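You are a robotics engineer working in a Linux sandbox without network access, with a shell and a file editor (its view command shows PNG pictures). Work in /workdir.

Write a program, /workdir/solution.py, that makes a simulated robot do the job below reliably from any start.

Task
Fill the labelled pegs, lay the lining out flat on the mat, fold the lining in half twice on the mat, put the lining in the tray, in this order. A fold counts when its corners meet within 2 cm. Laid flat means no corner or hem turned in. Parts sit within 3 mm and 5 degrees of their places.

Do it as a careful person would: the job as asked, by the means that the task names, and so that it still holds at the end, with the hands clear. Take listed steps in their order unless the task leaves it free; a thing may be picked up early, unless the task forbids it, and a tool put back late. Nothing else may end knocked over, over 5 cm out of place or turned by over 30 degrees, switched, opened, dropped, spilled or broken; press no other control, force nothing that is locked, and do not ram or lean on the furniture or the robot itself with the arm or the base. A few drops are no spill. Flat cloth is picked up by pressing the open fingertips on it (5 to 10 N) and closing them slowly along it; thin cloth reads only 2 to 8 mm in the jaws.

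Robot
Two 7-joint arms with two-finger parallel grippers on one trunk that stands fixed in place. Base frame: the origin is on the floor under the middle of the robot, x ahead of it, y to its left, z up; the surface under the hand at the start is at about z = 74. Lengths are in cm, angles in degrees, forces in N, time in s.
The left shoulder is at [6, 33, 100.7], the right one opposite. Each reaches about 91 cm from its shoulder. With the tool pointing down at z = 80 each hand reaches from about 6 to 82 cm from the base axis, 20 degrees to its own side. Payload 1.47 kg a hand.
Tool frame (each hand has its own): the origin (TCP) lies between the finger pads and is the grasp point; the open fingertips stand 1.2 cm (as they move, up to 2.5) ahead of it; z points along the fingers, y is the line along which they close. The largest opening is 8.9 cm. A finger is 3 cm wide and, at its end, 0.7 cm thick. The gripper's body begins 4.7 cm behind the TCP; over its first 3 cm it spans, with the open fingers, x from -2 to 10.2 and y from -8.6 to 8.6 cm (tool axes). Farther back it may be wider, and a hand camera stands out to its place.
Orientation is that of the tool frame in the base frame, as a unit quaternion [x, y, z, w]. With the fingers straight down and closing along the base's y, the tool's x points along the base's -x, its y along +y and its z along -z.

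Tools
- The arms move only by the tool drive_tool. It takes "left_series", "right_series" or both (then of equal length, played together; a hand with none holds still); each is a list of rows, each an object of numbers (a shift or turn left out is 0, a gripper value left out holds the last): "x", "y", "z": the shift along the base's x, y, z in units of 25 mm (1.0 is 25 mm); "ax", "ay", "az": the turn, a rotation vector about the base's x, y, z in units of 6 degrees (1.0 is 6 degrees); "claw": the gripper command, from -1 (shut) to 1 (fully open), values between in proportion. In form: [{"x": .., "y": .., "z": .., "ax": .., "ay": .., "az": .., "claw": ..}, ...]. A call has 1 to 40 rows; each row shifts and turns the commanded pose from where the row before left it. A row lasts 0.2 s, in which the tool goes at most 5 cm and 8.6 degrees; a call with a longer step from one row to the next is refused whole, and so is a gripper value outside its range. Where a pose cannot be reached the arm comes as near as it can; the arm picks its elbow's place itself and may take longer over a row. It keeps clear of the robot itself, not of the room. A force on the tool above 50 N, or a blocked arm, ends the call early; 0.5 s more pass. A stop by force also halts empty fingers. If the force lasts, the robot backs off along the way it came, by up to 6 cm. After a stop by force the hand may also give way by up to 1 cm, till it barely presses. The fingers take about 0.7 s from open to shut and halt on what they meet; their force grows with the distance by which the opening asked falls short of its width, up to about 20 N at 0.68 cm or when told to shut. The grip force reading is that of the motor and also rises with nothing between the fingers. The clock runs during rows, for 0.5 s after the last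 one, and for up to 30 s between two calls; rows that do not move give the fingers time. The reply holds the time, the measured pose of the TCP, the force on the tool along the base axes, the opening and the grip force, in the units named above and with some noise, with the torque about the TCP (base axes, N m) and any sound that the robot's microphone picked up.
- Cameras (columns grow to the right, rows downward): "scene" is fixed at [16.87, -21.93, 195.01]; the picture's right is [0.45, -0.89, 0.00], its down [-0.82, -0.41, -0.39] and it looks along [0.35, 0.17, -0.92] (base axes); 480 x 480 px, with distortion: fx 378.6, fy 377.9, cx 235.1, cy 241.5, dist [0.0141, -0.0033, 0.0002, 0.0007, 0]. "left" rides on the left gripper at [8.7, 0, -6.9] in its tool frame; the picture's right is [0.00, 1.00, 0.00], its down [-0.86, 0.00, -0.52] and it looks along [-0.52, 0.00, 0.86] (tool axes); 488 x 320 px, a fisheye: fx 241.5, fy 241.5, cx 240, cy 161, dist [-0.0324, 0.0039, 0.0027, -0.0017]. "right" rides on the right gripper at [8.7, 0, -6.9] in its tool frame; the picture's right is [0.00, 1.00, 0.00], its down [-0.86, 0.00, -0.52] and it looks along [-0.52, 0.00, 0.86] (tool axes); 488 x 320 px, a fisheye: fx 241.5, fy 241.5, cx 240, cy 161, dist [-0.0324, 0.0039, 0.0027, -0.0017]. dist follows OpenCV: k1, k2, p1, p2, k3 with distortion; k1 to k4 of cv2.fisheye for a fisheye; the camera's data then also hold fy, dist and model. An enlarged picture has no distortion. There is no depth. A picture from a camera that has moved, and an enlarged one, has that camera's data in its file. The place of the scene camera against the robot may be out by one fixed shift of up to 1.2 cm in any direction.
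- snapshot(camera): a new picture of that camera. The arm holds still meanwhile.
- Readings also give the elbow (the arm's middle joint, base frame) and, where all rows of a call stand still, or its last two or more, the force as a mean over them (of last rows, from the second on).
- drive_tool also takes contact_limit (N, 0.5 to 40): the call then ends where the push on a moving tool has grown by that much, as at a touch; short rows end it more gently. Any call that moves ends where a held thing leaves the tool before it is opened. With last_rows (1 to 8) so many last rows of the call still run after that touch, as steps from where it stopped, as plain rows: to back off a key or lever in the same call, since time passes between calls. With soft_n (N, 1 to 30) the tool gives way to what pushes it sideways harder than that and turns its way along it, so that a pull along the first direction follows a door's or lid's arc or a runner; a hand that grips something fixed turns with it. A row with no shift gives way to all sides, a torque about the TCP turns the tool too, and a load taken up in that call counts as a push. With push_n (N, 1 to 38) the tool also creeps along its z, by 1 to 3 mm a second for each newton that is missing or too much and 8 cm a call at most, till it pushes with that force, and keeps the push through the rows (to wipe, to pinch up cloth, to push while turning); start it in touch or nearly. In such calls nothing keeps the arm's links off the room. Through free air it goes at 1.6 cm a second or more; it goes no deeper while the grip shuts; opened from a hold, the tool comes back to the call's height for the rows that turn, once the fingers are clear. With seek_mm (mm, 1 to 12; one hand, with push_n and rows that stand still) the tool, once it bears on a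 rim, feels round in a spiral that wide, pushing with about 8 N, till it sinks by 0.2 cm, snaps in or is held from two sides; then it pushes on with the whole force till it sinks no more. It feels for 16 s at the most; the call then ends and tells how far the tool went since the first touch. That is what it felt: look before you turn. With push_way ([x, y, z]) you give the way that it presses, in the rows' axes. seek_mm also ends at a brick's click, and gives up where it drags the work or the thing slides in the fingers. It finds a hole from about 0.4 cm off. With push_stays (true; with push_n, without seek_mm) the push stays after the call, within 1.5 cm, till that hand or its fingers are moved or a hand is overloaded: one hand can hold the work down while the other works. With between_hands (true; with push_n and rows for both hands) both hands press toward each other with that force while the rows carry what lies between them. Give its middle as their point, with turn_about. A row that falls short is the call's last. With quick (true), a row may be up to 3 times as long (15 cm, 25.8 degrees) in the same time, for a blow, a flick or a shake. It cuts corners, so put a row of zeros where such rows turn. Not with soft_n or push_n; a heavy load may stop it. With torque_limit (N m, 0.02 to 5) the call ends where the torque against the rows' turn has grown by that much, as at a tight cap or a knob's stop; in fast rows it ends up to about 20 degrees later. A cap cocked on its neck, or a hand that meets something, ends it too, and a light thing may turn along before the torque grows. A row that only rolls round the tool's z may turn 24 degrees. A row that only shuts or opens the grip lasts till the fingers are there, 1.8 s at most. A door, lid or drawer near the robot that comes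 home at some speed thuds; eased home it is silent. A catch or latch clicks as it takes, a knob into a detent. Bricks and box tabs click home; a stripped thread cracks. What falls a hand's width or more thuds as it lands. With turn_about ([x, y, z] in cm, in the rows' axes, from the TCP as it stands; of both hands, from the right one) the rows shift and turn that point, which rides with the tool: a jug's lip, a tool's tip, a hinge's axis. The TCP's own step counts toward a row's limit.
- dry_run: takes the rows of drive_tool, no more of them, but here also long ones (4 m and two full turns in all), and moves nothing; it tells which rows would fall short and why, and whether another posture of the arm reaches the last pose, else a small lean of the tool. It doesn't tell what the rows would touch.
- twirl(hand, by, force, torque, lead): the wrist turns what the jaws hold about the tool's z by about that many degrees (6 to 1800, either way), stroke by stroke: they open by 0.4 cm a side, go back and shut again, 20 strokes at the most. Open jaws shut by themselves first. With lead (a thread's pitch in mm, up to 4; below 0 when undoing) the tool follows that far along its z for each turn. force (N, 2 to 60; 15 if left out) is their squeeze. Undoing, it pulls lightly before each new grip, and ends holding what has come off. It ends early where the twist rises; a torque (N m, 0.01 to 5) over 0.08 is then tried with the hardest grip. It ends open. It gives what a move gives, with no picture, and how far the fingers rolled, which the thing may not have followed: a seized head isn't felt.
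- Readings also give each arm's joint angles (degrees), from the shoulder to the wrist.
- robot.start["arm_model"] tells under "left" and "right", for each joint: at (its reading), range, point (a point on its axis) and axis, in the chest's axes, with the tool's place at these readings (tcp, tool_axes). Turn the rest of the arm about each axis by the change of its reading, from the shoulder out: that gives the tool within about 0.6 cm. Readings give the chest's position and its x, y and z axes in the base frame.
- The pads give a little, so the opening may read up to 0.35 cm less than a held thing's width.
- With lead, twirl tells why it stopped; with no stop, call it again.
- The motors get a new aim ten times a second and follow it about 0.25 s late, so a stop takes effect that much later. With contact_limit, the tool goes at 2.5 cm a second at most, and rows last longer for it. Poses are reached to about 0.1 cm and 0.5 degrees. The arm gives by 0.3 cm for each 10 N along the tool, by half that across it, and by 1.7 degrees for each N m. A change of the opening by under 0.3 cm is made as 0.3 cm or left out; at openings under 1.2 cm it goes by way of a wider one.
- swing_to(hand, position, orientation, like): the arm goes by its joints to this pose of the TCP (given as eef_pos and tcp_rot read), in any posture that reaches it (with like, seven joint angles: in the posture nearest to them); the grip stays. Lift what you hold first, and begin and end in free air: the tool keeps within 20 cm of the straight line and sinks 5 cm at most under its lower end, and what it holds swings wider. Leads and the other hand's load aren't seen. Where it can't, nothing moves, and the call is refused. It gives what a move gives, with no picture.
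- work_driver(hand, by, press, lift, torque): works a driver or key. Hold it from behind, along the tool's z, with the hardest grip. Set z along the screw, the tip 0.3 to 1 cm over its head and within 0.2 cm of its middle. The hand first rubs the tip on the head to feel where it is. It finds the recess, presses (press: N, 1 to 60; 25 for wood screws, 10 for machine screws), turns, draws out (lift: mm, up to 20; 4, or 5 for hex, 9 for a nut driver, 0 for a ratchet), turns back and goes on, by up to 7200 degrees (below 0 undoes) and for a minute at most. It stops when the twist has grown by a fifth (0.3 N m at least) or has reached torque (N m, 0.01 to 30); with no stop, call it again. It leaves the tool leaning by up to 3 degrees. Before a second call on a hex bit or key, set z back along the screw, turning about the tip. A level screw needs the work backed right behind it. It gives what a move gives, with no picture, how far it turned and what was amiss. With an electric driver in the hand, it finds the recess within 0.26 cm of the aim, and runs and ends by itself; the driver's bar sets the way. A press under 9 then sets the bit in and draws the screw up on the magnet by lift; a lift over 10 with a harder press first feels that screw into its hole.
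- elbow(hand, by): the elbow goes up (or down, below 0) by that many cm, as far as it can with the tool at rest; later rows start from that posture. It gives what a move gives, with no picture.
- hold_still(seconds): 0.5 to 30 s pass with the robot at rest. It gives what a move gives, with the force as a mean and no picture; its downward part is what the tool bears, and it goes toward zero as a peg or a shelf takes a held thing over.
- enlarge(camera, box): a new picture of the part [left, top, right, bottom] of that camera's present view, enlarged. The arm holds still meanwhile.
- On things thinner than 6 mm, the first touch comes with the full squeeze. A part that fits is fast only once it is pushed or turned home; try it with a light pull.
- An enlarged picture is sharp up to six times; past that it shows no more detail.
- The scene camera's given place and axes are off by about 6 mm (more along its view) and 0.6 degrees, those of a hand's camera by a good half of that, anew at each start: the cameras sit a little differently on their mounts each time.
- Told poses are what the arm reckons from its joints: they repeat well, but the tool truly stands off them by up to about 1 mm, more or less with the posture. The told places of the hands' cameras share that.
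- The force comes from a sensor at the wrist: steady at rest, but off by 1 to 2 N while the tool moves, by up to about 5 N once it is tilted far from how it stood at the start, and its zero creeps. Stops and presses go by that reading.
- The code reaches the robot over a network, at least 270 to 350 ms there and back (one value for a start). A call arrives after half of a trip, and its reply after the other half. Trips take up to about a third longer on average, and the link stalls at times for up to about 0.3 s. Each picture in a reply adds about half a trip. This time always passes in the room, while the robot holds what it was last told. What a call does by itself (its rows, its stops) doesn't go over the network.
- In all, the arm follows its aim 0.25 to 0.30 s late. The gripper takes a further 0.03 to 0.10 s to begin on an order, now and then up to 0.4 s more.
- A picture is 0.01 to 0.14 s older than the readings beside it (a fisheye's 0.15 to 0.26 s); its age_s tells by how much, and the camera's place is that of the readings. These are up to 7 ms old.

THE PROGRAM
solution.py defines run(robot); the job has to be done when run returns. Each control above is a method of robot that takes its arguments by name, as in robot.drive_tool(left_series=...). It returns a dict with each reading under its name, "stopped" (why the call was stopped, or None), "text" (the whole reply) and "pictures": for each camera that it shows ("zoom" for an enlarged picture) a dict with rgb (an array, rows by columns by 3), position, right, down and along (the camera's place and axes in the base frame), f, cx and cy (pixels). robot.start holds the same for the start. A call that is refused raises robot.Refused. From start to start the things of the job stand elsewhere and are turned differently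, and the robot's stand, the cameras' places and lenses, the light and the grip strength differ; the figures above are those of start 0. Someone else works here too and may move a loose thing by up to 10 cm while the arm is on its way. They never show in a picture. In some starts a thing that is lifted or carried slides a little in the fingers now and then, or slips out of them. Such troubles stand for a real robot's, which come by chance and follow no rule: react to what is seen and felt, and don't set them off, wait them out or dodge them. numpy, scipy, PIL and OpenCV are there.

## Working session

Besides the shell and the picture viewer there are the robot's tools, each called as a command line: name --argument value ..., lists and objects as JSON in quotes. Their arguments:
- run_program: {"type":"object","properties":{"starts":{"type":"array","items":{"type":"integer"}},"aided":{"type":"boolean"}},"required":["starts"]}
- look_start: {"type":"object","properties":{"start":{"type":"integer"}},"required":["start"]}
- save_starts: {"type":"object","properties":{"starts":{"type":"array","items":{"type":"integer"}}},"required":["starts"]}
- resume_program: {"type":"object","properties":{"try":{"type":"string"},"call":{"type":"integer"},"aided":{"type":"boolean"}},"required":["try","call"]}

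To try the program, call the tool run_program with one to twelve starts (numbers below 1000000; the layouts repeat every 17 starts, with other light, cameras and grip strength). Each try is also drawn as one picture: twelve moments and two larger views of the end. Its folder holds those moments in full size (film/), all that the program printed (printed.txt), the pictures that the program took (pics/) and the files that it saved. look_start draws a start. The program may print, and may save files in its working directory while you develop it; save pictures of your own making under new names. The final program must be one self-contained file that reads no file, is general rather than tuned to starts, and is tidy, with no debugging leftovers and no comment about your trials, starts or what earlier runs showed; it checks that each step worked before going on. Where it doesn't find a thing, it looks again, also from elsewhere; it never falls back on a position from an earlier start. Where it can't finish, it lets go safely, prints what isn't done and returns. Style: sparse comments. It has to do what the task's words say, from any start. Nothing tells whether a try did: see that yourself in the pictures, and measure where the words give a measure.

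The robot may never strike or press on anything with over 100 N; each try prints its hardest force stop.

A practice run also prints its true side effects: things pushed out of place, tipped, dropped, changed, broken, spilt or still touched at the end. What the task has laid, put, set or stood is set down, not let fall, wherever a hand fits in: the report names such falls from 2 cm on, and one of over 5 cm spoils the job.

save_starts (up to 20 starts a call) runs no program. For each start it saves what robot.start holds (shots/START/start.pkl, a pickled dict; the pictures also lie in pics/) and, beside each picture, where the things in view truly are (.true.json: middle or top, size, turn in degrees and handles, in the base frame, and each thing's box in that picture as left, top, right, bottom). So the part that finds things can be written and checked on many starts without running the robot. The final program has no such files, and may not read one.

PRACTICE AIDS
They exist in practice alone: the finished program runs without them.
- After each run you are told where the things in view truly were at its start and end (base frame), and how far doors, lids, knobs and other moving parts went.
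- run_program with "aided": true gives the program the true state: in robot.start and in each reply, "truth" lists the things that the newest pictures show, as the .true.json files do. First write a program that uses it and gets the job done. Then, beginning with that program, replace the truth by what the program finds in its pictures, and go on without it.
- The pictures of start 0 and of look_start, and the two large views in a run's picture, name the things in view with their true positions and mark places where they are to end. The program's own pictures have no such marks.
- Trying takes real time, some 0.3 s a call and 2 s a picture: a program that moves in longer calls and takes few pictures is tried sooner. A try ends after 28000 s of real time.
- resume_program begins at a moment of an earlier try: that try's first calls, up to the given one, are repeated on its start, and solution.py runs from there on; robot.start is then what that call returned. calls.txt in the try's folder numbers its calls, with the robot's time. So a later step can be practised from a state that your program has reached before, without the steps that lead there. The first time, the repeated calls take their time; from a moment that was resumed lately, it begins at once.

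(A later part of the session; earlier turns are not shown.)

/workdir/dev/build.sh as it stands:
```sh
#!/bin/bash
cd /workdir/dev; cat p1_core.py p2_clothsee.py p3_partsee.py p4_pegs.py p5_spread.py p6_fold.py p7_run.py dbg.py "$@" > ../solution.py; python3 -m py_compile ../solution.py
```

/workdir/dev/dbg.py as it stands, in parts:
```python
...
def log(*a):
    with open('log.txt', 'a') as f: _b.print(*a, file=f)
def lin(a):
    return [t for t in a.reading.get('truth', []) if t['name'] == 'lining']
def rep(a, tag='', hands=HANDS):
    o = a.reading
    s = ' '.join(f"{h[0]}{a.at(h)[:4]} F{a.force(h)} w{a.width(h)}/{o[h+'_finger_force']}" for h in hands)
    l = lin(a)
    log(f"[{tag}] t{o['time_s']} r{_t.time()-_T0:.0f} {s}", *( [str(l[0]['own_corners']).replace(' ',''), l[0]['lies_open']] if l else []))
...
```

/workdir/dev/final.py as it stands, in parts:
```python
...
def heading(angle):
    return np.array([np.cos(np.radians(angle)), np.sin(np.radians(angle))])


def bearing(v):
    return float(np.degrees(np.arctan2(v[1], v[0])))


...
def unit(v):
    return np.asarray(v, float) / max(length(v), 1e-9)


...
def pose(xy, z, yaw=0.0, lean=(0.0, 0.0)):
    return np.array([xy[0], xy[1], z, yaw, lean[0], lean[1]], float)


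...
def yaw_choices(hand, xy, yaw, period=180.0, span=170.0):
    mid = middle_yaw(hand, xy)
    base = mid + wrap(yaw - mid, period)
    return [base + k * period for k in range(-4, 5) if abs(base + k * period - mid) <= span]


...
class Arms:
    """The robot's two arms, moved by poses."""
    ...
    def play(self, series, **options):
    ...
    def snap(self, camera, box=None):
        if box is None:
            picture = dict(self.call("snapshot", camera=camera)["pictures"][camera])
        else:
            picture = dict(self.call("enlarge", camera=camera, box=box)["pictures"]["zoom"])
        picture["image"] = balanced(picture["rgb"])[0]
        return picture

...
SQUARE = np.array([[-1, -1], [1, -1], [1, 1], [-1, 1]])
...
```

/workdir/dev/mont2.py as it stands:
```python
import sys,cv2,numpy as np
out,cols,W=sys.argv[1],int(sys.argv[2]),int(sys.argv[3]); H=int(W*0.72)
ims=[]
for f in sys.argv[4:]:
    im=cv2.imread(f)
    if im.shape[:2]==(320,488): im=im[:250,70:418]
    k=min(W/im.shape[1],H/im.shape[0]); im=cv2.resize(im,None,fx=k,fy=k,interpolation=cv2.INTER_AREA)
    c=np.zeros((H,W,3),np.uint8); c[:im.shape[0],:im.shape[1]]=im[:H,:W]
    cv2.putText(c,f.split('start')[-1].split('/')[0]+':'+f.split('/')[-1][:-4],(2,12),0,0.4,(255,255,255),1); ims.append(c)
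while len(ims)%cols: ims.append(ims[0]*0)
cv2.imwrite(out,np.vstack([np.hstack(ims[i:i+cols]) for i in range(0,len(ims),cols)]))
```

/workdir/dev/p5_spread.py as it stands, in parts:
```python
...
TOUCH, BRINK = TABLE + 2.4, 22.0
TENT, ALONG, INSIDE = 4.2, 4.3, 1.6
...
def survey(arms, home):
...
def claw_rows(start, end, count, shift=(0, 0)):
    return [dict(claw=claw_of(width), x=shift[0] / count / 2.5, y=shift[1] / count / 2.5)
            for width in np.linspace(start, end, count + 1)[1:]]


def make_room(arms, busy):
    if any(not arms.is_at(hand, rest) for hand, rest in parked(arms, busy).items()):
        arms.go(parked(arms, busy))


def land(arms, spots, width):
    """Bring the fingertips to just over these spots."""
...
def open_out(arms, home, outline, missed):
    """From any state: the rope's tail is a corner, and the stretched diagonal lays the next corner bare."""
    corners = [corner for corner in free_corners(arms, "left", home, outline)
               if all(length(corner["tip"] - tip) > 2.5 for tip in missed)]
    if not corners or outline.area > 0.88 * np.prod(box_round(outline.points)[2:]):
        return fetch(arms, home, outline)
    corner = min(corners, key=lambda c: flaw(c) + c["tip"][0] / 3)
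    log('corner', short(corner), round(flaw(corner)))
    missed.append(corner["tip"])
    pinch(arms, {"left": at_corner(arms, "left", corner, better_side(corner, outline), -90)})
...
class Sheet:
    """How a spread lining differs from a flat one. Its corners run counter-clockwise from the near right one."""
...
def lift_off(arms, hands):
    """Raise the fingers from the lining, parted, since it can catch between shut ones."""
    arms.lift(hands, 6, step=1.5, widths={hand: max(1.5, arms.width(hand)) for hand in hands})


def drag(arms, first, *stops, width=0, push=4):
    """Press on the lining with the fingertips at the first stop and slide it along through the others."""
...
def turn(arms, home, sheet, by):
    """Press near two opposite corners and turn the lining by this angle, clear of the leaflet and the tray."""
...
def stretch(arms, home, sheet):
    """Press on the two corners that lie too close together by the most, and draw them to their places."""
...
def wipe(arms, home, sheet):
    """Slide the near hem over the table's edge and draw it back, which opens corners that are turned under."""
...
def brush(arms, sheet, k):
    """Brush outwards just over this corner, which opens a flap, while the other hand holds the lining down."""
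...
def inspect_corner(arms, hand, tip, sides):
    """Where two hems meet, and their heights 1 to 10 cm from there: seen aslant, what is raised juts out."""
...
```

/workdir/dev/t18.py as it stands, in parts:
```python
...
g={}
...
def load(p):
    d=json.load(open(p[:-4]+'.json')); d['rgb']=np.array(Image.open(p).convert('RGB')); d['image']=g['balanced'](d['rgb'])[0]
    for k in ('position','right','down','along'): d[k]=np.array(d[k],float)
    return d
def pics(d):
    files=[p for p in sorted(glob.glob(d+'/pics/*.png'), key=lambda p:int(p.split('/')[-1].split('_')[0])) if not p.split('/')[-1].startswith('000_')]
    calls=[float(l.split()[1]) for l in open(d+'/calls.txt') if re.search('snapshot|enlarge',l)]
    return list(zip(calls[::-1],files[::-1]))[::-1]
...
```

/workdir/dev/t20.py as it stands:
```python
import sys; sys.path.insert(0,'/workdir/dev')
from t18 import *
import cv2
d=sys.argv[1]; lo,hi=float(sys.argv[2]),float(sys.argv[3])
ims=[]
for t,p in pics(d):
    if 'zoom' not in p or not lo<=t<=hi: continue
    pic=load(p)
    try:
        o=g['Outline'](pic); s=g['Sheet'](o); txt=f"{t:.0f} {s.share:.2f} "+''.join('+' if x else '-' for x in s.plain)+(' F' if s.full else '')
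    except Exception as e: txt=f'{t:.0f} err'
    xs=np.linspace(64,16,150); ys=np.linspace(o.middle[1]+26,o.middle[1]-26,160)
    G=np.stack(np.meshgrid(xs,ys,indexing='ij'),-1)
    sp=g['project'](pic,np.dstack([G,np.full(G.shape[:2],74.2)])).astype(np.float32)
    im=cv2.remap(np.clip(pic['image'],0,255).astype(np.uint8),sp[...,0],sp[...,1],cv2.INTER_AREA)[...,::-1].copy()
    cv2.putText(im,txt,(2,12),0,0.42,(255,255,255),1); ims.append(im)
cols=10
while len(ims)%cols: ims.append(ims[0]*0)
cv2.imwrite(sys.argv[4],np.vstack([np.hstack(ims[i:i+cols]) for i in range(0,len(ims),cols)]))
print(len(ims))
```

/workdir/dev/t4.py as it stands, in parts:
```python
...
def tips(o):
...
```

View /workdir/tmp/s116.png

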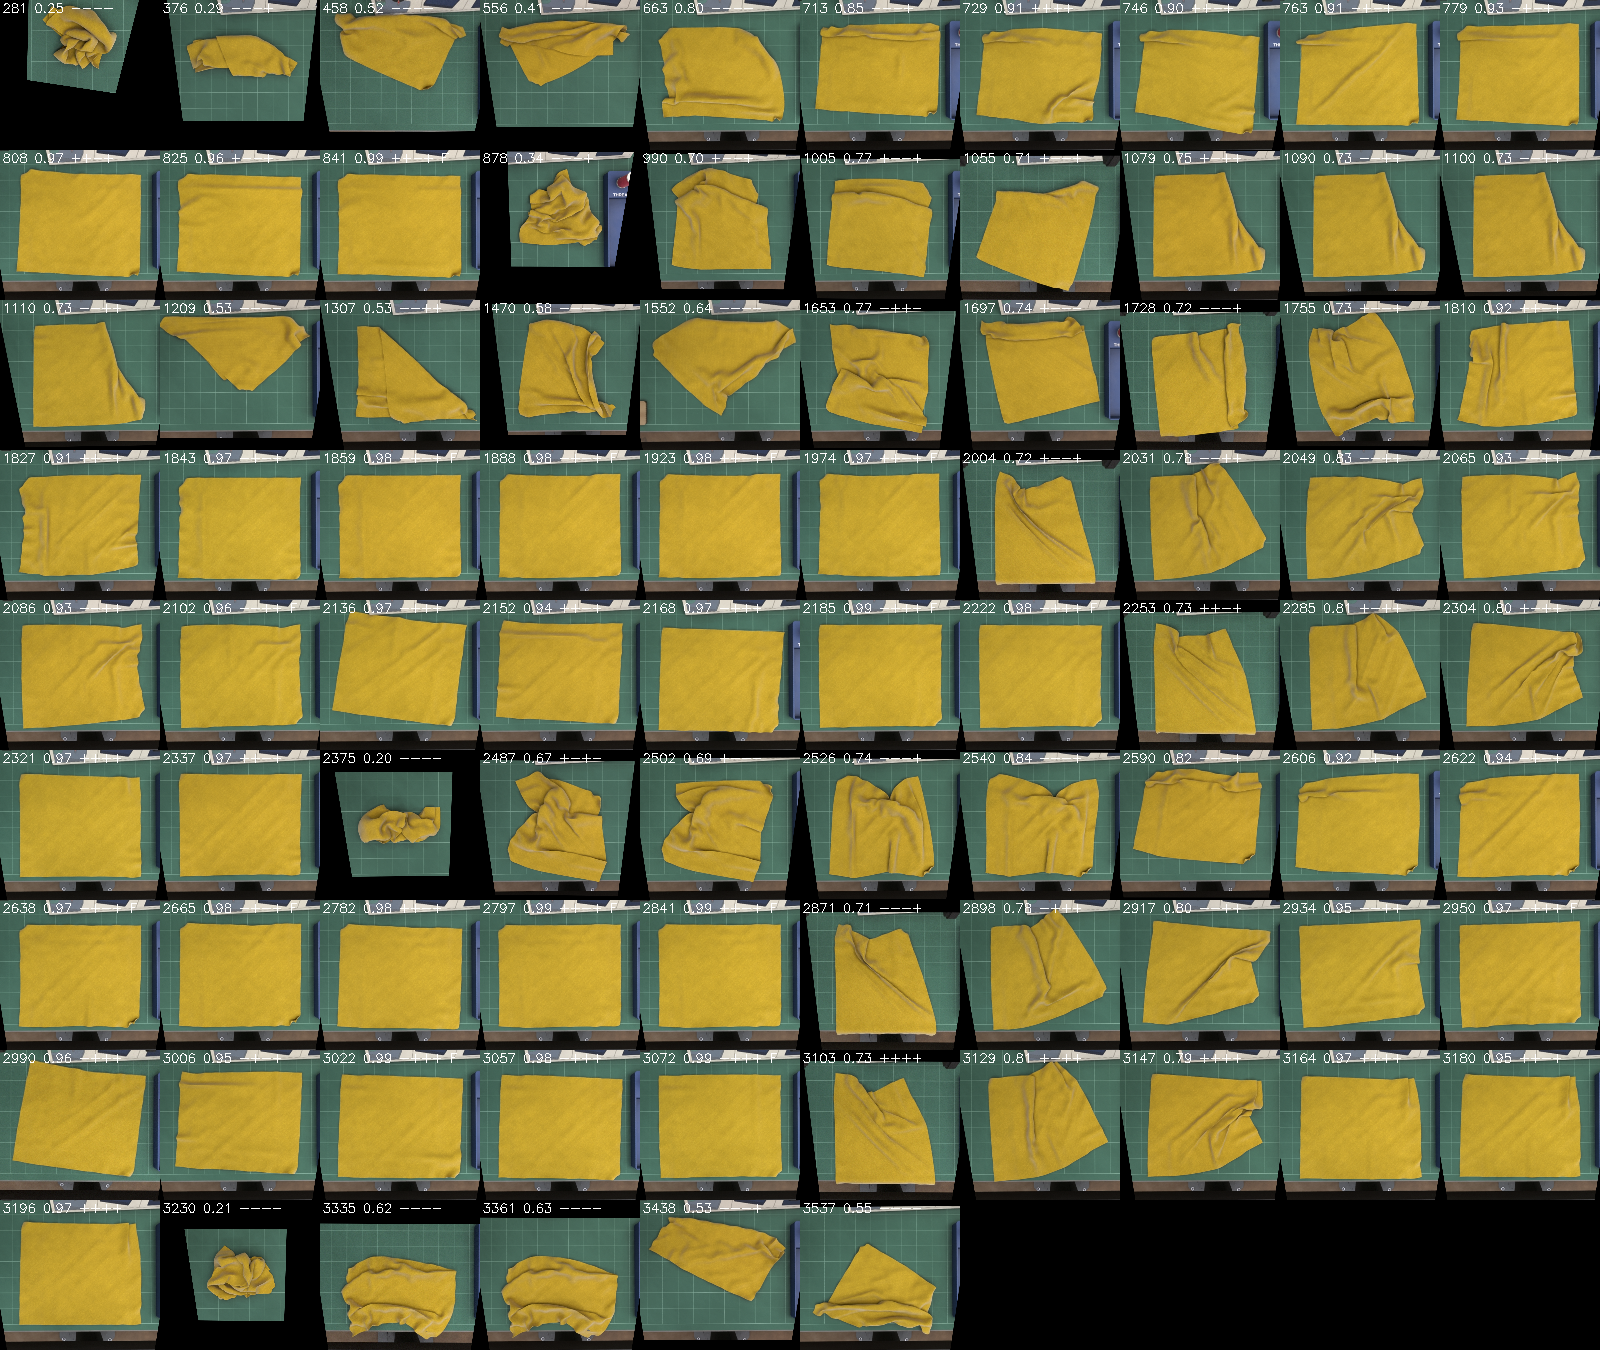

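```bash
cd /workdir; awk '$2>835 && $2<882' runs/081_start116/calls.txt | cut -c1-150; cat > dev/t21.py <<'EOF'
import sys; sys.path.insert(0,'/workdir/dev')
from t18 import *
g['log']=lambda *a:print(*a)
d=sys.argv[1]
for t,p in pics(d):
    if 'zoom' in p and any(float(a)<=t<=float(b) for a,b in zip(sys.argv[2::2],sys.argv[3::2])):
        print(round(t),p.split('/')[-1],end=''); s=g['Sheet'](g['Outline'](load(p)))
EOF
python3 dev/t21.py runs/081_start116 800 845 1840 1980 2100 2340 2630 2845 3020 3200 | cut -c1-210; python3 - <<'EOF'
import sys; sys.path.insert(0,'/workdir/dev')
from t18 import *
print(' '.join(p for t,p in pics('runs/081_start116') if 838<t<880))
EOF
```

```text
331 836.3 s drive_tool
332 839.8 s drive_tool
333 840.4 s snapshot
334 841.1 s enlarge
335 850.5 s drive_tool
336 852.1 s drive_tool
337 854.0 s drive_tool
338 856.6 s drive_tool
339 860.8 s drive_tool
340 862.5 s drive_tool
341 864.3 s drive_tool
342 872.1 s drive_tool
343 872.6 s snapshot
344 873.9 s drive_tool
345 876.5 s drive_tool
346 876.9 s snapshot
347 877.5 s enlarge
348 881.5 s drive_tool
808 371_zoom.png  share 0.974 lack [ 0.2  1.1 -0.2  0.7] skew 0.2 hem 1.0 spread ['+0.8/91/0.11', '+0.4/89/0.04', '-1.8/87/0.20', '+0.1/91/0.04'] -2
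825 379_zoom.png  share 0.957 lack [ 1.2 -0.6  1.3  0.7] skew 0.0 hem 0.7 spread ['+0.8/90/0.10', '-0.4/92/0.18', '-2.0/83/0.17', '+0.0/91/0.04'] -2
841 386_zoom.png  share 0.994 lack [0.2 0.  0.2 0.1] skew 0.8 hem 0.4 spread ['+0.8/88/0.11', '+0.3/92/0.08', '-2.0/84/0.13', '+0.1/91/0.03'] -1
1843 740_zoom.png  share 0.974 lack [0.  0.3 0.2 0.2] skew 0.3 hem 0.5 spread ['-1.1/88/0.05', '+0.1/89/0.03', '-1.6/97/0.24', '+0.3/87/0.06'] 0
1859 747_zoom.png  share 0.981 lack [ 0.1  0.1 -0.5  0.6] skew 0.5 hem 0.3 spread ['-0.9/89/0.05', '+0.0/89/0.04', '-1.6/96/0.23', '+0.3/89/0.03'] 0
1888 758_zoom.png  share 0.978 lack [-0.3  0.7 -0.5  0.4] skew 0.1 hem 0.6 spread ['-0.9/91/0.04', '+0.1/89/0.03', '-1.7/92/0.11', '+0.2/89/0.03'] 0
1923 772_zoom.png  share 0.981 lack [ 0.1  0.7 -0.5  0.4] skew -0.0 hem 0.5 spread ['+0.5/91/0.05', '+0.1/90/0.05', '-1.7/92/0.13', '+0.2/89/0.04'] 0
1974 790_zoom.png  share 0.973 lack [0.  0.9 0.3 0.1] skew 0.5 hem 0.7 spread ['+0.5/90/0.04', '+0.0/91/0.04', '-1.7/88/0.06', '+0.3/89/0.04'] 0
2102 839_zoom.png  share 0.965 lack [0.4 1.  0.  0.4] skew -0.2 hem 0.9 spread ['-1.9/89/0.11', '-0.6/75/0.07', '+0.4/94/0.06', '+0.1/92/0.03'] 1
2136 853_zoom.png  share 0.968 lack [-0.3  2.1  0.6  0.2] skew -1.7 hem 0.6 spread ['-0.9/92/0.06', '+0.2/86/0.04', '+0.6/91/0.12', '+0.0/91/0.03'] -7
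2152 860_zoom.png  share 0.942 lack [ 0.4 -0.1  1.9  1.1] skew -1.3 hem 1.0 spread ['+0.8/94/0.05', '+0.5/82/0.06', '-0.7/90/0.16', '+0.1/91/0.05'] -2
2168 867_zoom.png  share 0.971 lack [-0.1  0.7  0.1  1.2] skew -1.1 hem 0.6 spread ['-1.9/88/0.11', '+0.3/86/0.05', '+0.6/88/0.05', '+0.1/91/0.03'] -2
2185 874_zoom.png  share 0.987 lack [-0.1  0.4  0.2  0.4] skew -0.4 hem 0.3 spread ['-1.6/93/0.05', '+0.3/86/0.04', '+0.6/88/0.06', '+0.1/92/0.03'] 0
2222 887_zoom.png  share 0.983 lack [0.  0.6 0.  0.4] skew -0.3 hem 0.5 spread ['-1.7/91/0.08', '+0.3/86/0.04', '+0.6/88/0.05', '+0.1/93/0.03'] 0
2253 898_zoom.png  share 0.731 lack [-2.4 16.  -1.9  7.8] skew 8.2 hem 3.2 spread ['+0.7/78/0.04', '+0.4/92/0.04', '-0.7/75/0.06', '+0.1/95/0.04'] 1
2285 908_zoom.png  share 0.805 lack [ 2.5 11.4 -0.1  0.9] skew -3.7 hem 2.6 spread ['+0.5/91/0.04', '-0.7/106/0.09', '+0.7/92/0.04', '+0.1/88/0.03'] 12
2304 915_zoom.png  share 0.798 lack [11.   4.3 -0.3  0.8] skew -6.2 hem 3.2 spread ['+0.3/95/0.06', '-1.1/95/0.09', '+0.7/89/0.03', '+0.2/87/0.03'] -1
2321 922_zoom.png  share 0.974 lack [1.5 1.5 0.  0.7] skew 0.7 hem -0.0 spread ['+0.7/86/0.06', '+0.2/102/0.04', '+0.8/88/0.04', '+0.0/90/0.04'] 0
2337 929_zoom.png  share 0.971 lack [ 0.6 -0.  -0.2  1.1] skew -0.7 hem 0.2 spread ['+0.7/87/0.06', '+0.2/88/0.04', '-0.9/87/0.04', '+0.1/88/0.04'] 0
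2638 1037_zoom.png  share 0.967 lack [-0.   0.5 -0.   0.6] skew 0.1 hem 0.5 spread ['-2.1/88/0.07', '+0.1/92/0.04', '-1.8/87/0.09', '+0.3/87/0.03'] 0
2665 1048_zoom.png  share 0.977 lack [-0.3  0.6 -0.3  0.5] skew -0.1 hem 0.7 spread ['-1.9/90/0.09', '+0.2/89/0.06', '-1.8/87/0.06', '+0.1/91/0.03'] 0
2782 1088_zoom.png  share 0.984 lack [ 0.4  0.5 -0.2  0.5] skew 0.0 hem 0.2 spread ['+0.5/93/0.04', '+0.0/93/0.04', '-1.7/89/0.08', '+0.2/90/0.03'] -2
2797 1095_zoom.png  share 0.994 lack [0.1 0.  0.1 0.4] skew -0.2 hem 0.4 spread ['+0.4/94/0.04', '+0.1/92/0.04', '-1.5/91/0.08', '+0.2/90/0.03'] 1
2841 1109_zoom.png  share 0.988 lack [ 0.2  0.2 -0.   0.6] skew 0.1 hem 0.3 spread ['+0.5/93/0.04', '+0.1/92/0.05', '-1.8/88/0.06', '+0.1/91/0.04'] 0
3022 1178_zoom.png  share 0.985 lack [0.5 0.2 0.  0. ] skew -0.3 hem 0.5 spread ['-1.0/99/0.04', '+0.4/88/0.04', '+0.2/92/0.04', '+0.0/93/0.03'] -1
3057 1192_zoom.png  share 0.984 lack [ 0.2  0.3 -0.   0.6] skew 0.0 hem 0.4 spread ['-1.6/89/0.04', '+0.4/87/0.04', '+0.2/92/0.06', '+0.0/94/0.03'] -2
3072 1199_zoom.png  share 0.986 lack [ 0.2  0.1 -0.   0.5] skew 0.5 hem 0.4 spread ['-1.6/89/0.04', '+0.4/87/0.04', '+0.2/89/0.05', '+0.0/94/0.05'] 1
3103 1209_zoom.png  share 0.726 lack [-3.1 17.9 -2.1  7.3] skew 8.3 hem 4.6 spread ['+0.5/81/0.06', '+0.3/91/0.06', '+0.6/81/0.12', '+0.1/94/0.04'] 0
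3129 1217_zoom.png  share 0.806 lack [ 2.9 11.9 -0.   0.6] skew -4.4 hem 2.7 spread ['+0.2/91/0.06', '-1.2/97/0.07', '+0.7/95/0.04', '+0.1/88/0.03'] 15
3147 1224_zoom.png  share 0.79 lack [12.7  4.  -0.3  0.8] skew -6.1 hem 3.3 spread ['+0.2/92/0.07', '+0.4/93/0.04', '+0.5/90/0.03', '+0.2/87/0.03'] -1
3164 1231_zoom.png  share 0.972 lack [0.3 3.4 0.  0.1] skew 0.5 hem 0.7 spread ['+0.4/95/0.12', '+0.5/95/0.04', '+0.7/88/0.04', '+0.2/88/0.03'] -1
3180 1238_zoom.png  share 0.947 lack [ 1.   3.1 -0.1  0.8] skew 1.0 hem 0.4 spread ['+0.3/93/0.08', '+0.6/93/0.06', '-0.8/90/0.04', '+0.2/88/0.03'] -1
3196 1245_zoom.png  share 0.974 lack [0.1 3.6 0.  0.3] skew -0.1 hem 0.5 spread ['+0.4/93/0.08', '+0.4/96/0.06', '+0.8/89/0.04', '+0.2/88/0.03'] -1
runs/081_start116/pics/385_right.png runs/081_start116/pics/386_zoom.png runs/081_start116/pics/396_left.png runs/081_start116/pics/399_right.png runs/081_start116/pics/400_zoom.png
```

```bash
cd /workdir; cat > dev/t22.py <<'EOF'
# corner close-ups from survey pictures: dir out (time corner)...
import sys; sys.path.insert(0,'/workdir/dev')
from t18 import *
import cv2
d=sys.argv[1]; P=[(t,p) for t,p in pics(d) if 'zoom' in p]; ims=[]
for item in sys.argv[3:]:
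    t0,k=item.split(':'); t,p=min(P,key=lambda q:abs(q[0]-float(t0)))
    pic=load(p); s=g['Sheet'](g['Outline'](pic)); c=s.tips[int(k)]-2.5*g['SQUARE'][int(k)]
    G=np.stack(np.meshgrid(np.linspace(c[0]+6,c[0]-6,200),np.linspace(c[1]+6,c[1]-6,200),indexing='ij'),-1)
    sp=g['project'](pic,np.dstack([G,np.full(G.shape[:2],74.2)])).astype(np.float32)
    im=cv2.remap(np.clip(pic['image'],0,255).astype(np.uint8),sp[...,0],sp[...,1],cv2.INTER_CUBIC)[...,::-1].copy()
    cv2.putText(im,item,(2,12),0,0.42,(255,255,255),1); ims.append(im)
cols=7
while len(ims)%cols: ims.append(ims[0]*0)
cv2.imwrite(sys.argv[2],np.vstack([np.hstack(ims[i:i+cols]) for i in range(0,len(ims),cols)]))
EOF
python3 dev/t22.py runs/081_start116 tmp/c.png 841:0 841:2 1859:2 1974:2 2102:0 2136:0 2152:0 2185:0 2222:0 2321:2 2337:2 2665:0 2665:2 2841:2 2950:0 2990:0 3022:0 3072:0 3164:2 3180:2 3196:2; python3 dev/mont2.py tmp/m.png 3 420 runs/081_start116/pics/385_right.png runs/081_start116/pics/396_left.png runs/081_start116/pics/399_right.png
```

```text
(no output)
```

View /workdir/tmp/c.png

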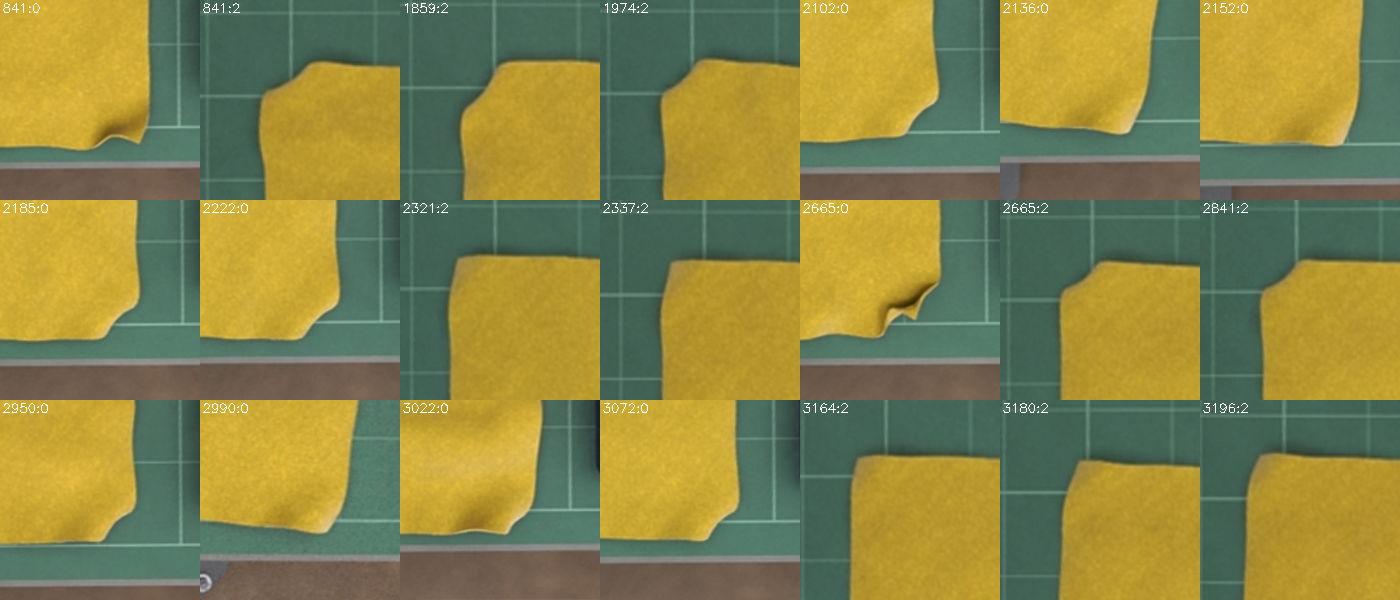

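View /workdir/tmp/m.png

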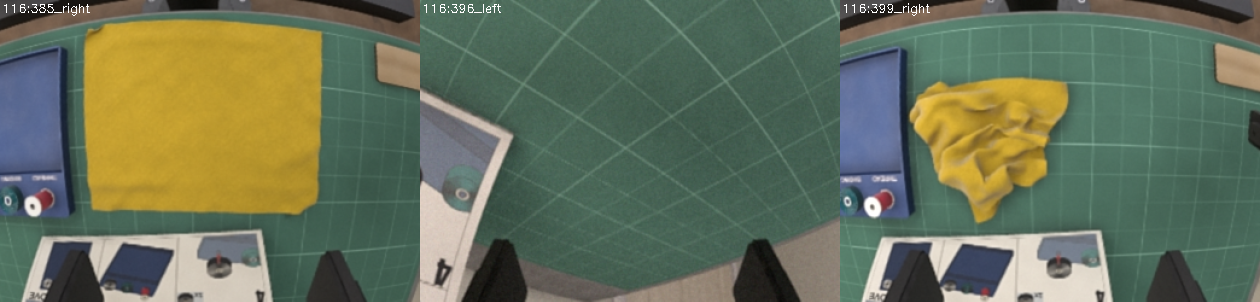

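```bash
cd /workdir
awk '$2>1880 && $2<1925' runs/081_start116/calls.txt | tr '\n' ';'
cat > dev/e51.py <<'EOF'
_c2 = Arms.call
def _each(self, name, **args):
    r = _c2(self, name, **args)
    if name == 'drive_tool': rep(self, str(r['stopped'])[:40])
    return r
Arms.call = _each
def run(robot):
    arms = Arms(robot)
    home = np.array([40, 4.5])
    try:
        sheet = Sheet(survey(arms, home))
        brush(arms, sheet, 2)
        arms.snap('right'); arms.snap('left'); arms.snap('scene')
        make_room(arms, ['left'])
        Sheet(survey(arms, home))
    except Exception:
        import traceback; log(traceback.format_exc())
EOF
dev/build.sh e51.py
```

```text
687 1881.0 s drive_tool;688 1882.9 s drive_tool;689 1886.4 s drive_tool;690 1886.8 s snapshot;691 1887.5 s enlarge;692 1895.2 s drive_tool;693 1897.2 s drive_tool;694 1899.7 s drive_tool;695 1903.4 s drive_tool;696 1905.9 s drive_tool;697 1910.2 s drive_tool;698 1913.7 s drive_tool;699 1914.1 s snapshot;700 1918.8 s drive_tool;701 1919.2 s snapshot;702 1922.2 s drive_tool;703 1922.6 s snapshot;704 1923.3 s enlarge;
```

resume_program --try "081_start116" --call 332 --aided true

```text
start 116: the program ran to its end; ended at 885 s after 17 calls; force stops 0; side effects: none; picture: runs/082_start116/film.png
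truly, at the start (base frame, cm): spool of red thread middle [30.0, 19.1, 75.7], turned -6.0 degrees; roll of teal binding middle [26.8, 44.1, 75.8], turned 109.0 degrees; roll of black webbing middle [34.5, 32.9, 75.8], turned 173.0 degrees; lining middle [52.2, 35.8, 75.8], its own corners [[50.3, 40.8, 74.1], [42.7, 30.3, 75.5], [60.5, 33.6, 74.1], [57.9, 48.4, 74.1]], 23% lying open; mat top [54.5, 2.0, 74.0], turned -90.0 degrees; tray top [37.7, -32.0, 74.5], turned -90.0 degrees; trimmings board middle [29.9, 35.2, 74.4], turned -96.0 degrees; leaflet middle [70.0, -6.5, 87.3], turned -87.0 degrees; tray middle [41.5, -32.0, 76.5], turned -90.0 degrees
truly, at the end (base frame, cm): spool of red thread middle [52.9, -23.8, 79.3], turned -160.0 degrees; roll of teal binding middle [52.9, -31.9, 77.8], turned 111.0 degrees; roll of black webbing middle [52.9, -40.1, 78.0], turned 172.0 degrees; lining middle [44.7, 9.0, 74.3], its own corners [[60.1, -9.6, 74.1], [57.8, 26.9, 74.4], [30.2, 27.1, 75.4], [28.3, -8.2, 75.6]], 89% lying open; mat top [54.5, 2.0, 74.0], turned -90.0 degrees; tray top [37.7, -32.0, 74.5], turned -90.0 degrees; tray middle [41.5, -32.0, 76.5], turned -90.0 degrees; leaflet middle [70.0, -6.5, 87.3], turned -87.0 degrees; teal cord lock barrel middle [56.0, -64.5, 76.4], turned -90.0 degrees; red cord lock barrel middle [62.0, -64.5, 76.4], turned -90.0 degrees; barrel block middle [62.0, -64.5, 74.6], turned -90.0 degrees; black cord lock barrel middle [68.0, -64.5, 76.4], turned -90.0 degrees
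```

```bash
cd /workdir; cut -c1-250 runs/082_start116/log.txt; ls runs/082_start116/pics | tail -8
```

```text
[None] t841.2 r933 l[ 39.   28.1 100.   10. ] F[-0.3  0.4  0.4] w1.48/0.0 r[ 46.5   4.5 112.    0.1] F[-0.1  0.3 -0.5] w8.88/0.0 [[55.8,-15.9,74.1],[54.3,21.8,74.1],[24.9,23.5,75.3],[24.1,-14.8,75.6]] 0.99
  share 0.993 lack [0.  0.  0.2 0.1] skew 0.7 hem 0.6 spread ['+0.8/88/0.10', '+0.4/90/0.08', '-1.9/84/0.16', '+0.0/90/0.04'] -1
[None] t852.2 r940 l[ 51.1  19.   86.5 314. ] F[-0.1  0.   0.2] w0.0/22.2 r[ 32.9   1.7  86.7 -46.2] F[ 0.1  0.1 -0.5] w0.0/21.8 [[55.8,-15.9,74.1],[54.3,21.8,74.1],[24.9,23.5,75.3],[24.1,-14.8,75.6]] 0.99
[None] t854.2 r941 l[ 51.1  19.   78.7 314. ] F[-0.4  0.2  0.2] w0.0/22.1 r[ 32.9   1.7  79.1 -46.2] F[ 0.1  0.  -0.6] w0.0/22.8 [[55.8,-15.9,74.1],[54.3,21.8,74.1],[24.9,23.5,75.3],[24.1,-14.8,75.6]] 0.99
[None] t856.3 r943 l[ 51.   19.2  76.7 314. ] F[-0.4  0.3  0.3] w0.0/22.6 r[ 32.9   1.6  76.9 -46.2] F[ 0.3  0.  -0.4] w0.0/23.3 [[55.8,-15.9,74.1],[54.4,21.8,74.1],[24.9,23.5,75.3],[24.1,-14.8,75.6]] 0.99
[None] t858.8 r947 l[ 51.   19.2  76.8 314. ] F[-0.4  0.2  0.2] w0.0/22.7 r[ 33.    1.6  76.6 -46.1] F[-0.2 -0.6  3.2] w0.0/23.5 [[55.8,-15.9,74.1],[54.4,21.8,74.1],[24.9,23.5,75.3],[24.2,-14.7,75.6]] 0.99
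[None] t862.9 r953 l[ 57.4  25.1  76.6 313.8] F[-3.2 -2.6  0.1] w0.0/22.9 r[ 33.2   1.8  76.6 -46.1] F[2.5 1.8 3.2] w0.0/22.1 [[56.6,-11.7,74.1],[58.5,25.3,74.1],[28.4,24.2,75.4],[26.6,-12.9,75.6]] 0.9
[brushed] t862.9 r953 l[ 57.4  25.1  76.6 313.8] F[-3.2 -2.6  0.1] w0.0/22.9 r[ 33.2   1.8  76.6 -46.1] F[2.5 1.8 3.2] w0.0/22.1 [[56.6,-11.7,74.1],[58.5,25.3,74.1],[28.4,24.2,75.4],[26.6,-12.9,75.6]] 0.9
[None] t864.6 r956 l[ 57.5  25.2  82.7 313.9] F[-0.6  0.   0.1] w1.48/0.1 r[ 32.9   1.5  82.2 -46.2] F[ 0.2  0.  -0.5] w1.48/0.0 [[58.8,-10.6,74.1],[59.2,25.4,78.9],[30.2,27.1,75.4],[28.1,-7.5,75.6]] 0.89
[None] t870.3 r964 l[ 57.5  25.2  82.7 313.8] F[-0.4  0.2  0.2] w1.48/0.0 r[ 46.1 -37.9 102.  -11.8] F[ 0.3  0.2 -0.6] w1.48/0.0 [[58.9,-10.5,74.1],[59.2,25.4,78.9],[30.2,27.1,75.4],[28.1,-7.6,75.6]] 0.9
[None] t879.9 r970 l[39.2 27.9 99.9 10.2] F[-0.3  0.4  0. ] w1.48/0.0 r[ 46.4   4.6 112.2  -0.2] F[ 0.2  0.  -0.6] w8.88/0.1 [[60.1,-9.6,74.1],[57.8,26.9,74.4],[30.2,27.1,75.4],[28.3,-8.2,75.6]] 0.89
[None] t884.2 r973 l[ 50.8   9.2 104.1   0.1] F[-0.5  0.3  0.3] w8.88/0.0 r[ 46.  -37.9 102.  -11.9] F[ 0.3 -0.1 -0.5] w8.88/0.1 [[60.1,-9.6,74.1],[57.8,26.9,74.4],[30.2,27.1,75.4],[28.3,-8.2,75.6]] 0.89
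  share 0.896 lack [0.  1.  1.7 3.3] skew 2.8 hem 1.3 spread ['+0.7/87/0.11', '+0.3/89/0.05', '-1.9/76/0.27', '+0.0/93/0.08'] -1
397_left.json
397_left.png
398_scene.json
398_scene.png
401_right.json
401_right.png
403_left.json
403_left.png
```

```bash
cd /workdir; cat > dev/e52.py <<'EOF'
def true(arms, xy):
    K = np.array(lin(arms)[0]['own_corners']); j = np.linalg.norm(K[:, :2] - xy, axis=1).argmin()
    return K[j] - [0, 0, 74.1]
def unroll(arms, sheet, k, press=5.0, run=4.2, foot=1.7):
    hand, tip, way = "right" if k < 2 else "left", sheet.tips[k], -unit(SQUARE[k] @ sheet.outline.axes)
    yaw = min(yaw_choices(hand, tip, bearing(way) + 90, span=176), key=lambda y: abs(tip[0] - 9 * heading(y)[0] - 40))
    log('meet', tip, 'true', true(arms, tip))
    drag(arms, *({hand: pose(tip + d * way, TOUCH, yaw)} for d in (press, press + run)))
    log('dragged', true(arms, tip), 'expected', tip + run * way)
    arms.snap(hand)
    land(arms, {hand: pose(tip + (run + foot + TENT / 2) * way, TOUCH, yaw)}, TENT)
    log('landed', true(arms, tip))
    arms.play({hand: [{}] * 4}, push_n=8)
    log('pressed', true(arms, tip))
    arms.play({hand: claw_rows(TENT, 0.3, 5, -way * TENT / 2) + [{}]}, push_n=8)
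    log('closed', true(arms, tip)); rep(arms, 'closed', [hand]); arms.snap(hand)
    arms.play({hand: [{}] + claw_rows(0.3, TENT, 7, -way * TENT / 2) + [{}]}, push_n=5)
    log('opened', true(arms, tip))
    lift_off(arms, [hand])
    log('lifted', true(arms, tip))
    arms.snap(hand)
def run(robot):
    arms = Arms(robot)
    home = np.array([40, 4.5])
    try:
        sheet = Sheet(survey(arms, home))
        unroll(arms, sheet, 2)
        sheet = Sheet(survey(arms, home))
        log('end', true(arms, sheet.tips[2]))
    except Exception:
        import traceback; log(traceback.format_exc())
EOF
dev/build.sh e52.py
```

```text
(no output)
```

resume_program --try "081_start116" --call 332 --aided true

```text
start 116: the program ran to its end; ended at 886 s after 21 calls; force stops 0; side effects: none; picture: runs/083_start116/film.png
truly, at the start (base frame, cm): spool of red thread middle [30.0, 19.1, 75.7], turned -6.0 degrees; roll of teal binding middle [26.8, 44.1, 75.8], turned 109.0 degrees; roll of black webbing middle [34.5, 32.9, 75.8], turned 173.0 degrees; lining middle [52.2, 35.8, 75.8], its own corners [[50.3, 40.8, 74.1], [42.7, 30.3, 75.5], [60.5, 33.6, 74.1], [57.9, 48.4, 74.1]], 23% lying open; mat top [54.5, 2.0, 74.0], turned -90.0 degrees; tray top [37.7, -32.0, 74.5], turned -90.0 degrees; trimmings board middle [29.9, 35.2, 74.4], turned -96.0 degrees; leaflet middle [70.0, -6.5, 87.3], turned -87.0 degrees; tray middle [41.5, -32.0, 76.5], turned -90.0 degrees
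truly, at the end (base frame, cm): spool of red thread middle [52.9, -23.8, 79.3], turned -160.0 degrees; roll of teal binding middle [52.9, -31.9, 77.8], turned 111.0 degrees; roll of black webbing middle [52.9, -40.1, 78.0], turned 172.0 degrees; lining middle [40.4, 4.4, 74.2], its own corners [[56.5, -15.1, 74.1], [54.7, 22.8, 74.1], [24.7, 23.4, 75.4], [24.8, -14.5, 75.6]], 98% lying open; mat top [54.5, 2.0, 74.0], turned -90.0 degrees; tray top [37.7, -32.0, 74.5], turned -90.0 degrees; trimmings board middle [28.3, 46.8, 74.4], turned -90.0 degrees; leaflet middle [70.0, -6.5, 87.3], turned -87.0 degrees
```

```bash
cd /workdir; d=$(ls -d runs/*_start116 | tail -1); cut -c1-200 $d/log.txt; python3 dev/mont2.py tmp/m.png 4 380 $(ls $d/pics/*.png | sort -t/ -k4 -n | tail -5 | grep -v "right")
```

```text
  share 0.992 lack [0.  0.  0.2 0.1] skew 0.7 hem 0.5 spread ['+0.8/88/0.10', '+0.4/90/0.08', '-1.9/84/0.16', '+0.0/90/0.04'] -1
meet [56.7 24.5] true [54.3 21.8  0. ]
[dragged] t861.0 r15 l[ 50.1  18.2  76.5 314.1] F[0.5 0.9 4.1] w0.0/22.8 [[55.8,-15.9,74.1],[51.7,19.0,74.1],[24.9,23.5,75.3],[24.1,-14.8,75.6]] 0.94
dragged [51.7 20.3  0. ] expected [53.6 21.6]
landed [51.7 20.3  0. ]
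pressed [51.8 20.3 -0.1]
closed [52.3 20.5 -0.1]
[closed] t870.2 r24 l[ 52.5  20.2  76.6 313.5] F[-1.9 -1.4  7.4] w0.37/2.5 [[56.0,-15.6,74.1],[52.3,20.5,74.0],[24.9,23.4,75.4],[24.4,-14.6,75.6]] 0.96
opened [54.8 23.  -0.1]
lifted [54.7 22.8  0. ]
  share 0.986 lack [0.3 0.4 0.  0.7] skew 0.7 hem 0.5 spread ['+0.8/89/0.11', '+0.3/91/0.06', '-1.6/88/0.06', '+0.1/91/0.05'] 0
end [54.7 22.8  0. ]
```

View /workdir/tmp/m.png

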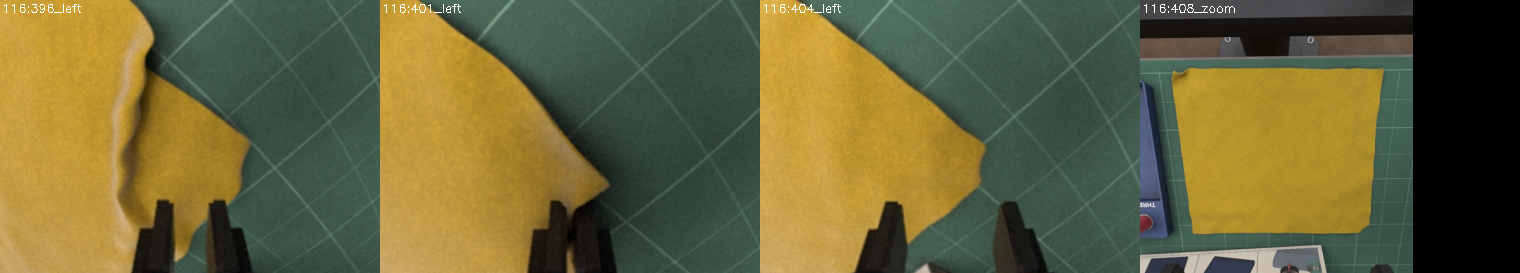

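```bash
cd /workdir; sed -i 's/unroll(arms, sheet, 2)/unroll(arms, sheet, 2, 7.5, 6.0, 1.7)/' dev/e52.py; dev/build.sh e52.py
```

```text
(no output)
```

resume_program --try "081_start116" --call 332 --aided true

```text
start 116: the program ran to its end; ended at 886 s after 21 calls; force stops 0; side effects: none; picture: runs/084_start116/film.png
truly, at the start (base frame, cm): spool of red thread middle [30.0, 19.1, 75.7], turned -6.0 degrees; roll of teal binding middle [26.8, 44.1, 75.8], turned 109.0 degrees; roll of black webbing middle [34.5, 32.9, 75.8], turned 173.0 degrees; lining middle [52.2, 35.8, 75.8], its own corners [[50.3, 40.8, 74.1], [42.7, 30.3, 75.5], [60.5, 33.6, 74.1], [57.9, 48.4, 74.1]], 23% lying open; mat top [54.5, 2.0, 74.0], turned -90.0 degrees; tray top [37.7, -32.0, 74.5], turned -90.0 degrees; trimmings board middle [29.9, 35.2, 74.4], turned -96.0 degrees; leaflet middle [70.0, -6.5, 87.3], turned -87.0 degrees; tray middle [41.5, -32.0, 76.5], turned -90.0 degrees
truly, at the end (base frame, cm): spool of red thread middle [52.9, -23.8, 79.3], turned -160.0 degrees; roll of teal binding middle [52.9, -31.9, 77.8], turned 111.0 degrees; roll of black webbing middle [52.9, -40.1, 78.0], turned 172.0 degrees; lining middle [40.0, 3.7, 74.2], its own corners [[55.8, -15.9, 74.1], [51.8, 19.9, 74.1], [24.9, 23.5, 75.3], [24.1, -14.8, 75.6]], 96% lying open; mat top [54.5, 2.0, 74.0], turned -90.0 degrees; tray top [37.7, -32.0, 74.5], turned -90.0 degrees; trimmings board middle [28.3, 46.8, 74.4], turned -90.0 degrees; leaflet middle [70.0, -6.5, 87.3], turned -87.0 degrees
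```

```bash
cd /workdir; d=$(ls -d runs/*_start116 | tail -1); cut -c1-200 $d/log.txt; python3 dev/mont2.py tmp/m.png 4 380 $(ls $d/pics/*.png | sort -t/ -k4 -n | tail -5 | grep -v "right")
```

```text
  share 0.991 lack [0.1 0.  0.2 0.2] skew 0.7 hem 0.5 spread ['+0.8/88/0.10', '+0.4/90/0.08', '-1.9/84/0.16', '+0.0/90/0.04'] -1
meet [56.7 24.5] true [54.3 21.8  0. ]
[dragged] t861.1 r15 l[ 47.1  15.2  76.5 314.4] F[0.3 0.7 4.5] w0.0/23.1 [[55.8,-15.9,74.1],[50.5,17.8,74.1],[24.9,23.5,75.3],[24.1,-14.8,75.6]] 0.92
dragged [50.  18.7  0. ] expected [52.3 20.4]
landed [50.  18.7  0. ]
pressed [50.  18.6  0. ]
closed [51.2 19.2  0. ]
[closed] t870.4 r25 l[ 51.2  19.   76.5 313.7] F[-2.  -0.9  7.6] w0.33/24.0 [[55.8,-15.9,74.1],[51.2,19.2,74.1],[24.9,23.5,75.3],[24.1,-14.8,75.6]] 0.94
opened [51.8 19.9  0. ]
lifted [51.8 19.9  0. ]
  share 0.955 lack [-0.2  1.6  0.6 -0.1] skew 0.5 hem 0.7 spread ['-0.9/88/0.09', '+0.4/91/0.08', '-0.6/129/0.18', '+0.1/90/0.04'] -1
end [51.8 19.9  0. ]
```

View /workdir/tmp/m.png

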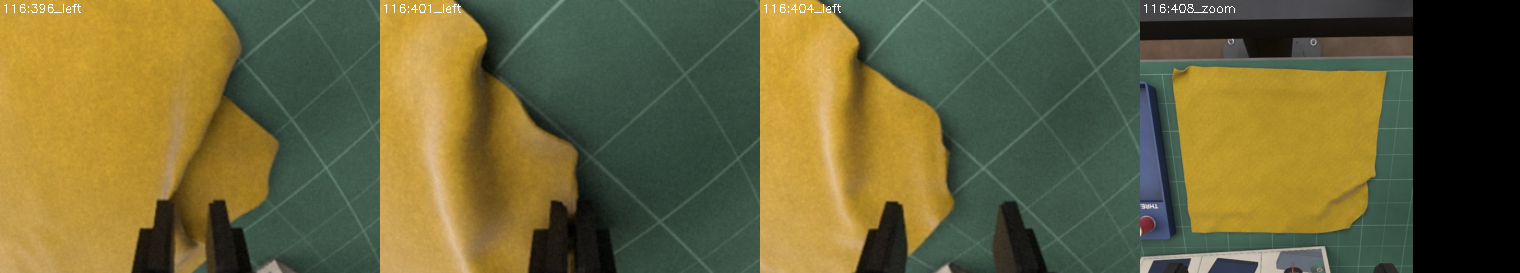

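```bash
cd /workdir; cat > dev/e53.py <<'EOF'
def true(arms, xy):
    K = np.array(lin(arms)[0]['own_corners']); j = np.linalg.norm(K[:, :2] - xy, axis=1).argmin()
    return K[j] - [0, 0, 74.1]
def iron(arms, hand, tip, way, foot=1.9):
    yaw = min(yaw_choices(hand, tip, bearing(way) + 90, span=176), key=lambda y: abs(tip[0] - 9 * heading(y)[0] - 40))
    land(arms, {hand: pose(tip + (foot + TENT / 2) * way, TOUCH, yaw)}, TENT)
    log('landed', true(arms, tip))
    arms.play({hand: [{}] * 4}, push_n=8)
    log('pressed', true(arms, tip))
    arms.play({hand: claw_rows(TENT, 0.3, 5, -way * TENT / 2) + [{}]}, push_n=8)
    log('closed', true(arms, tip)); rep(arms, 'closed', [hand]); arms.snap(hand)
    arms.play({hand: [{}] + claw_rows(0.3, TENT, 7, way * TENT / 2) + [{}]}, push_n=5)
    log('opened', true(arms, tip))
    lift_off(arms, [hand])
    log('lifted', true(arms, tip))
    arms.snap(hand)
def run(robot):
    arms = Arms(robot)
    home = np.array([40, 4.5])
    def look(tag):
        log(tag); s = Sheet(survey(arms, home)); rep(arms, 'LOOK', []); return s
    try:
        sheet = look('start')
        for _ in range(2):
            turn(arms, home, sheet, max(-96, -90 - sheet.slant)); sheet = look('turned')
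        for _ in range(4):
            if sheet.share > 0.93: break
            stretch(arms, home, sheet); sheet = look('stretched')
        wipe(arms, home, sheet); sheet = look('wiped')
        for _ in range(2):
            sides = -SQUARE[0][:, None] * sheet.outline.axes
            tip, H = inspect_corner(arms, 'right', sheet.tips[0], sides)
            log('meet', tip, 'true', true(arms, tip), H[0, :5], H[1, :5])
            iron(arms, 'right', tip, unit(sides.sum(0)))
            sheet = look('ironed')
            if sheet.plain[0] and not sheet.curled[0]: break
        for _ in range(3):
            if sheet.full: break
            stretch(arms, home, sheet); sheet = look('stretched')
    except Exception:
        import traceback; log(traceback.format_exc())
EOF
dev/build.sh e53.py; python3 dev/t20.py runs/081_start114 0 4000 tmp/s114.png
```

```text
40
```

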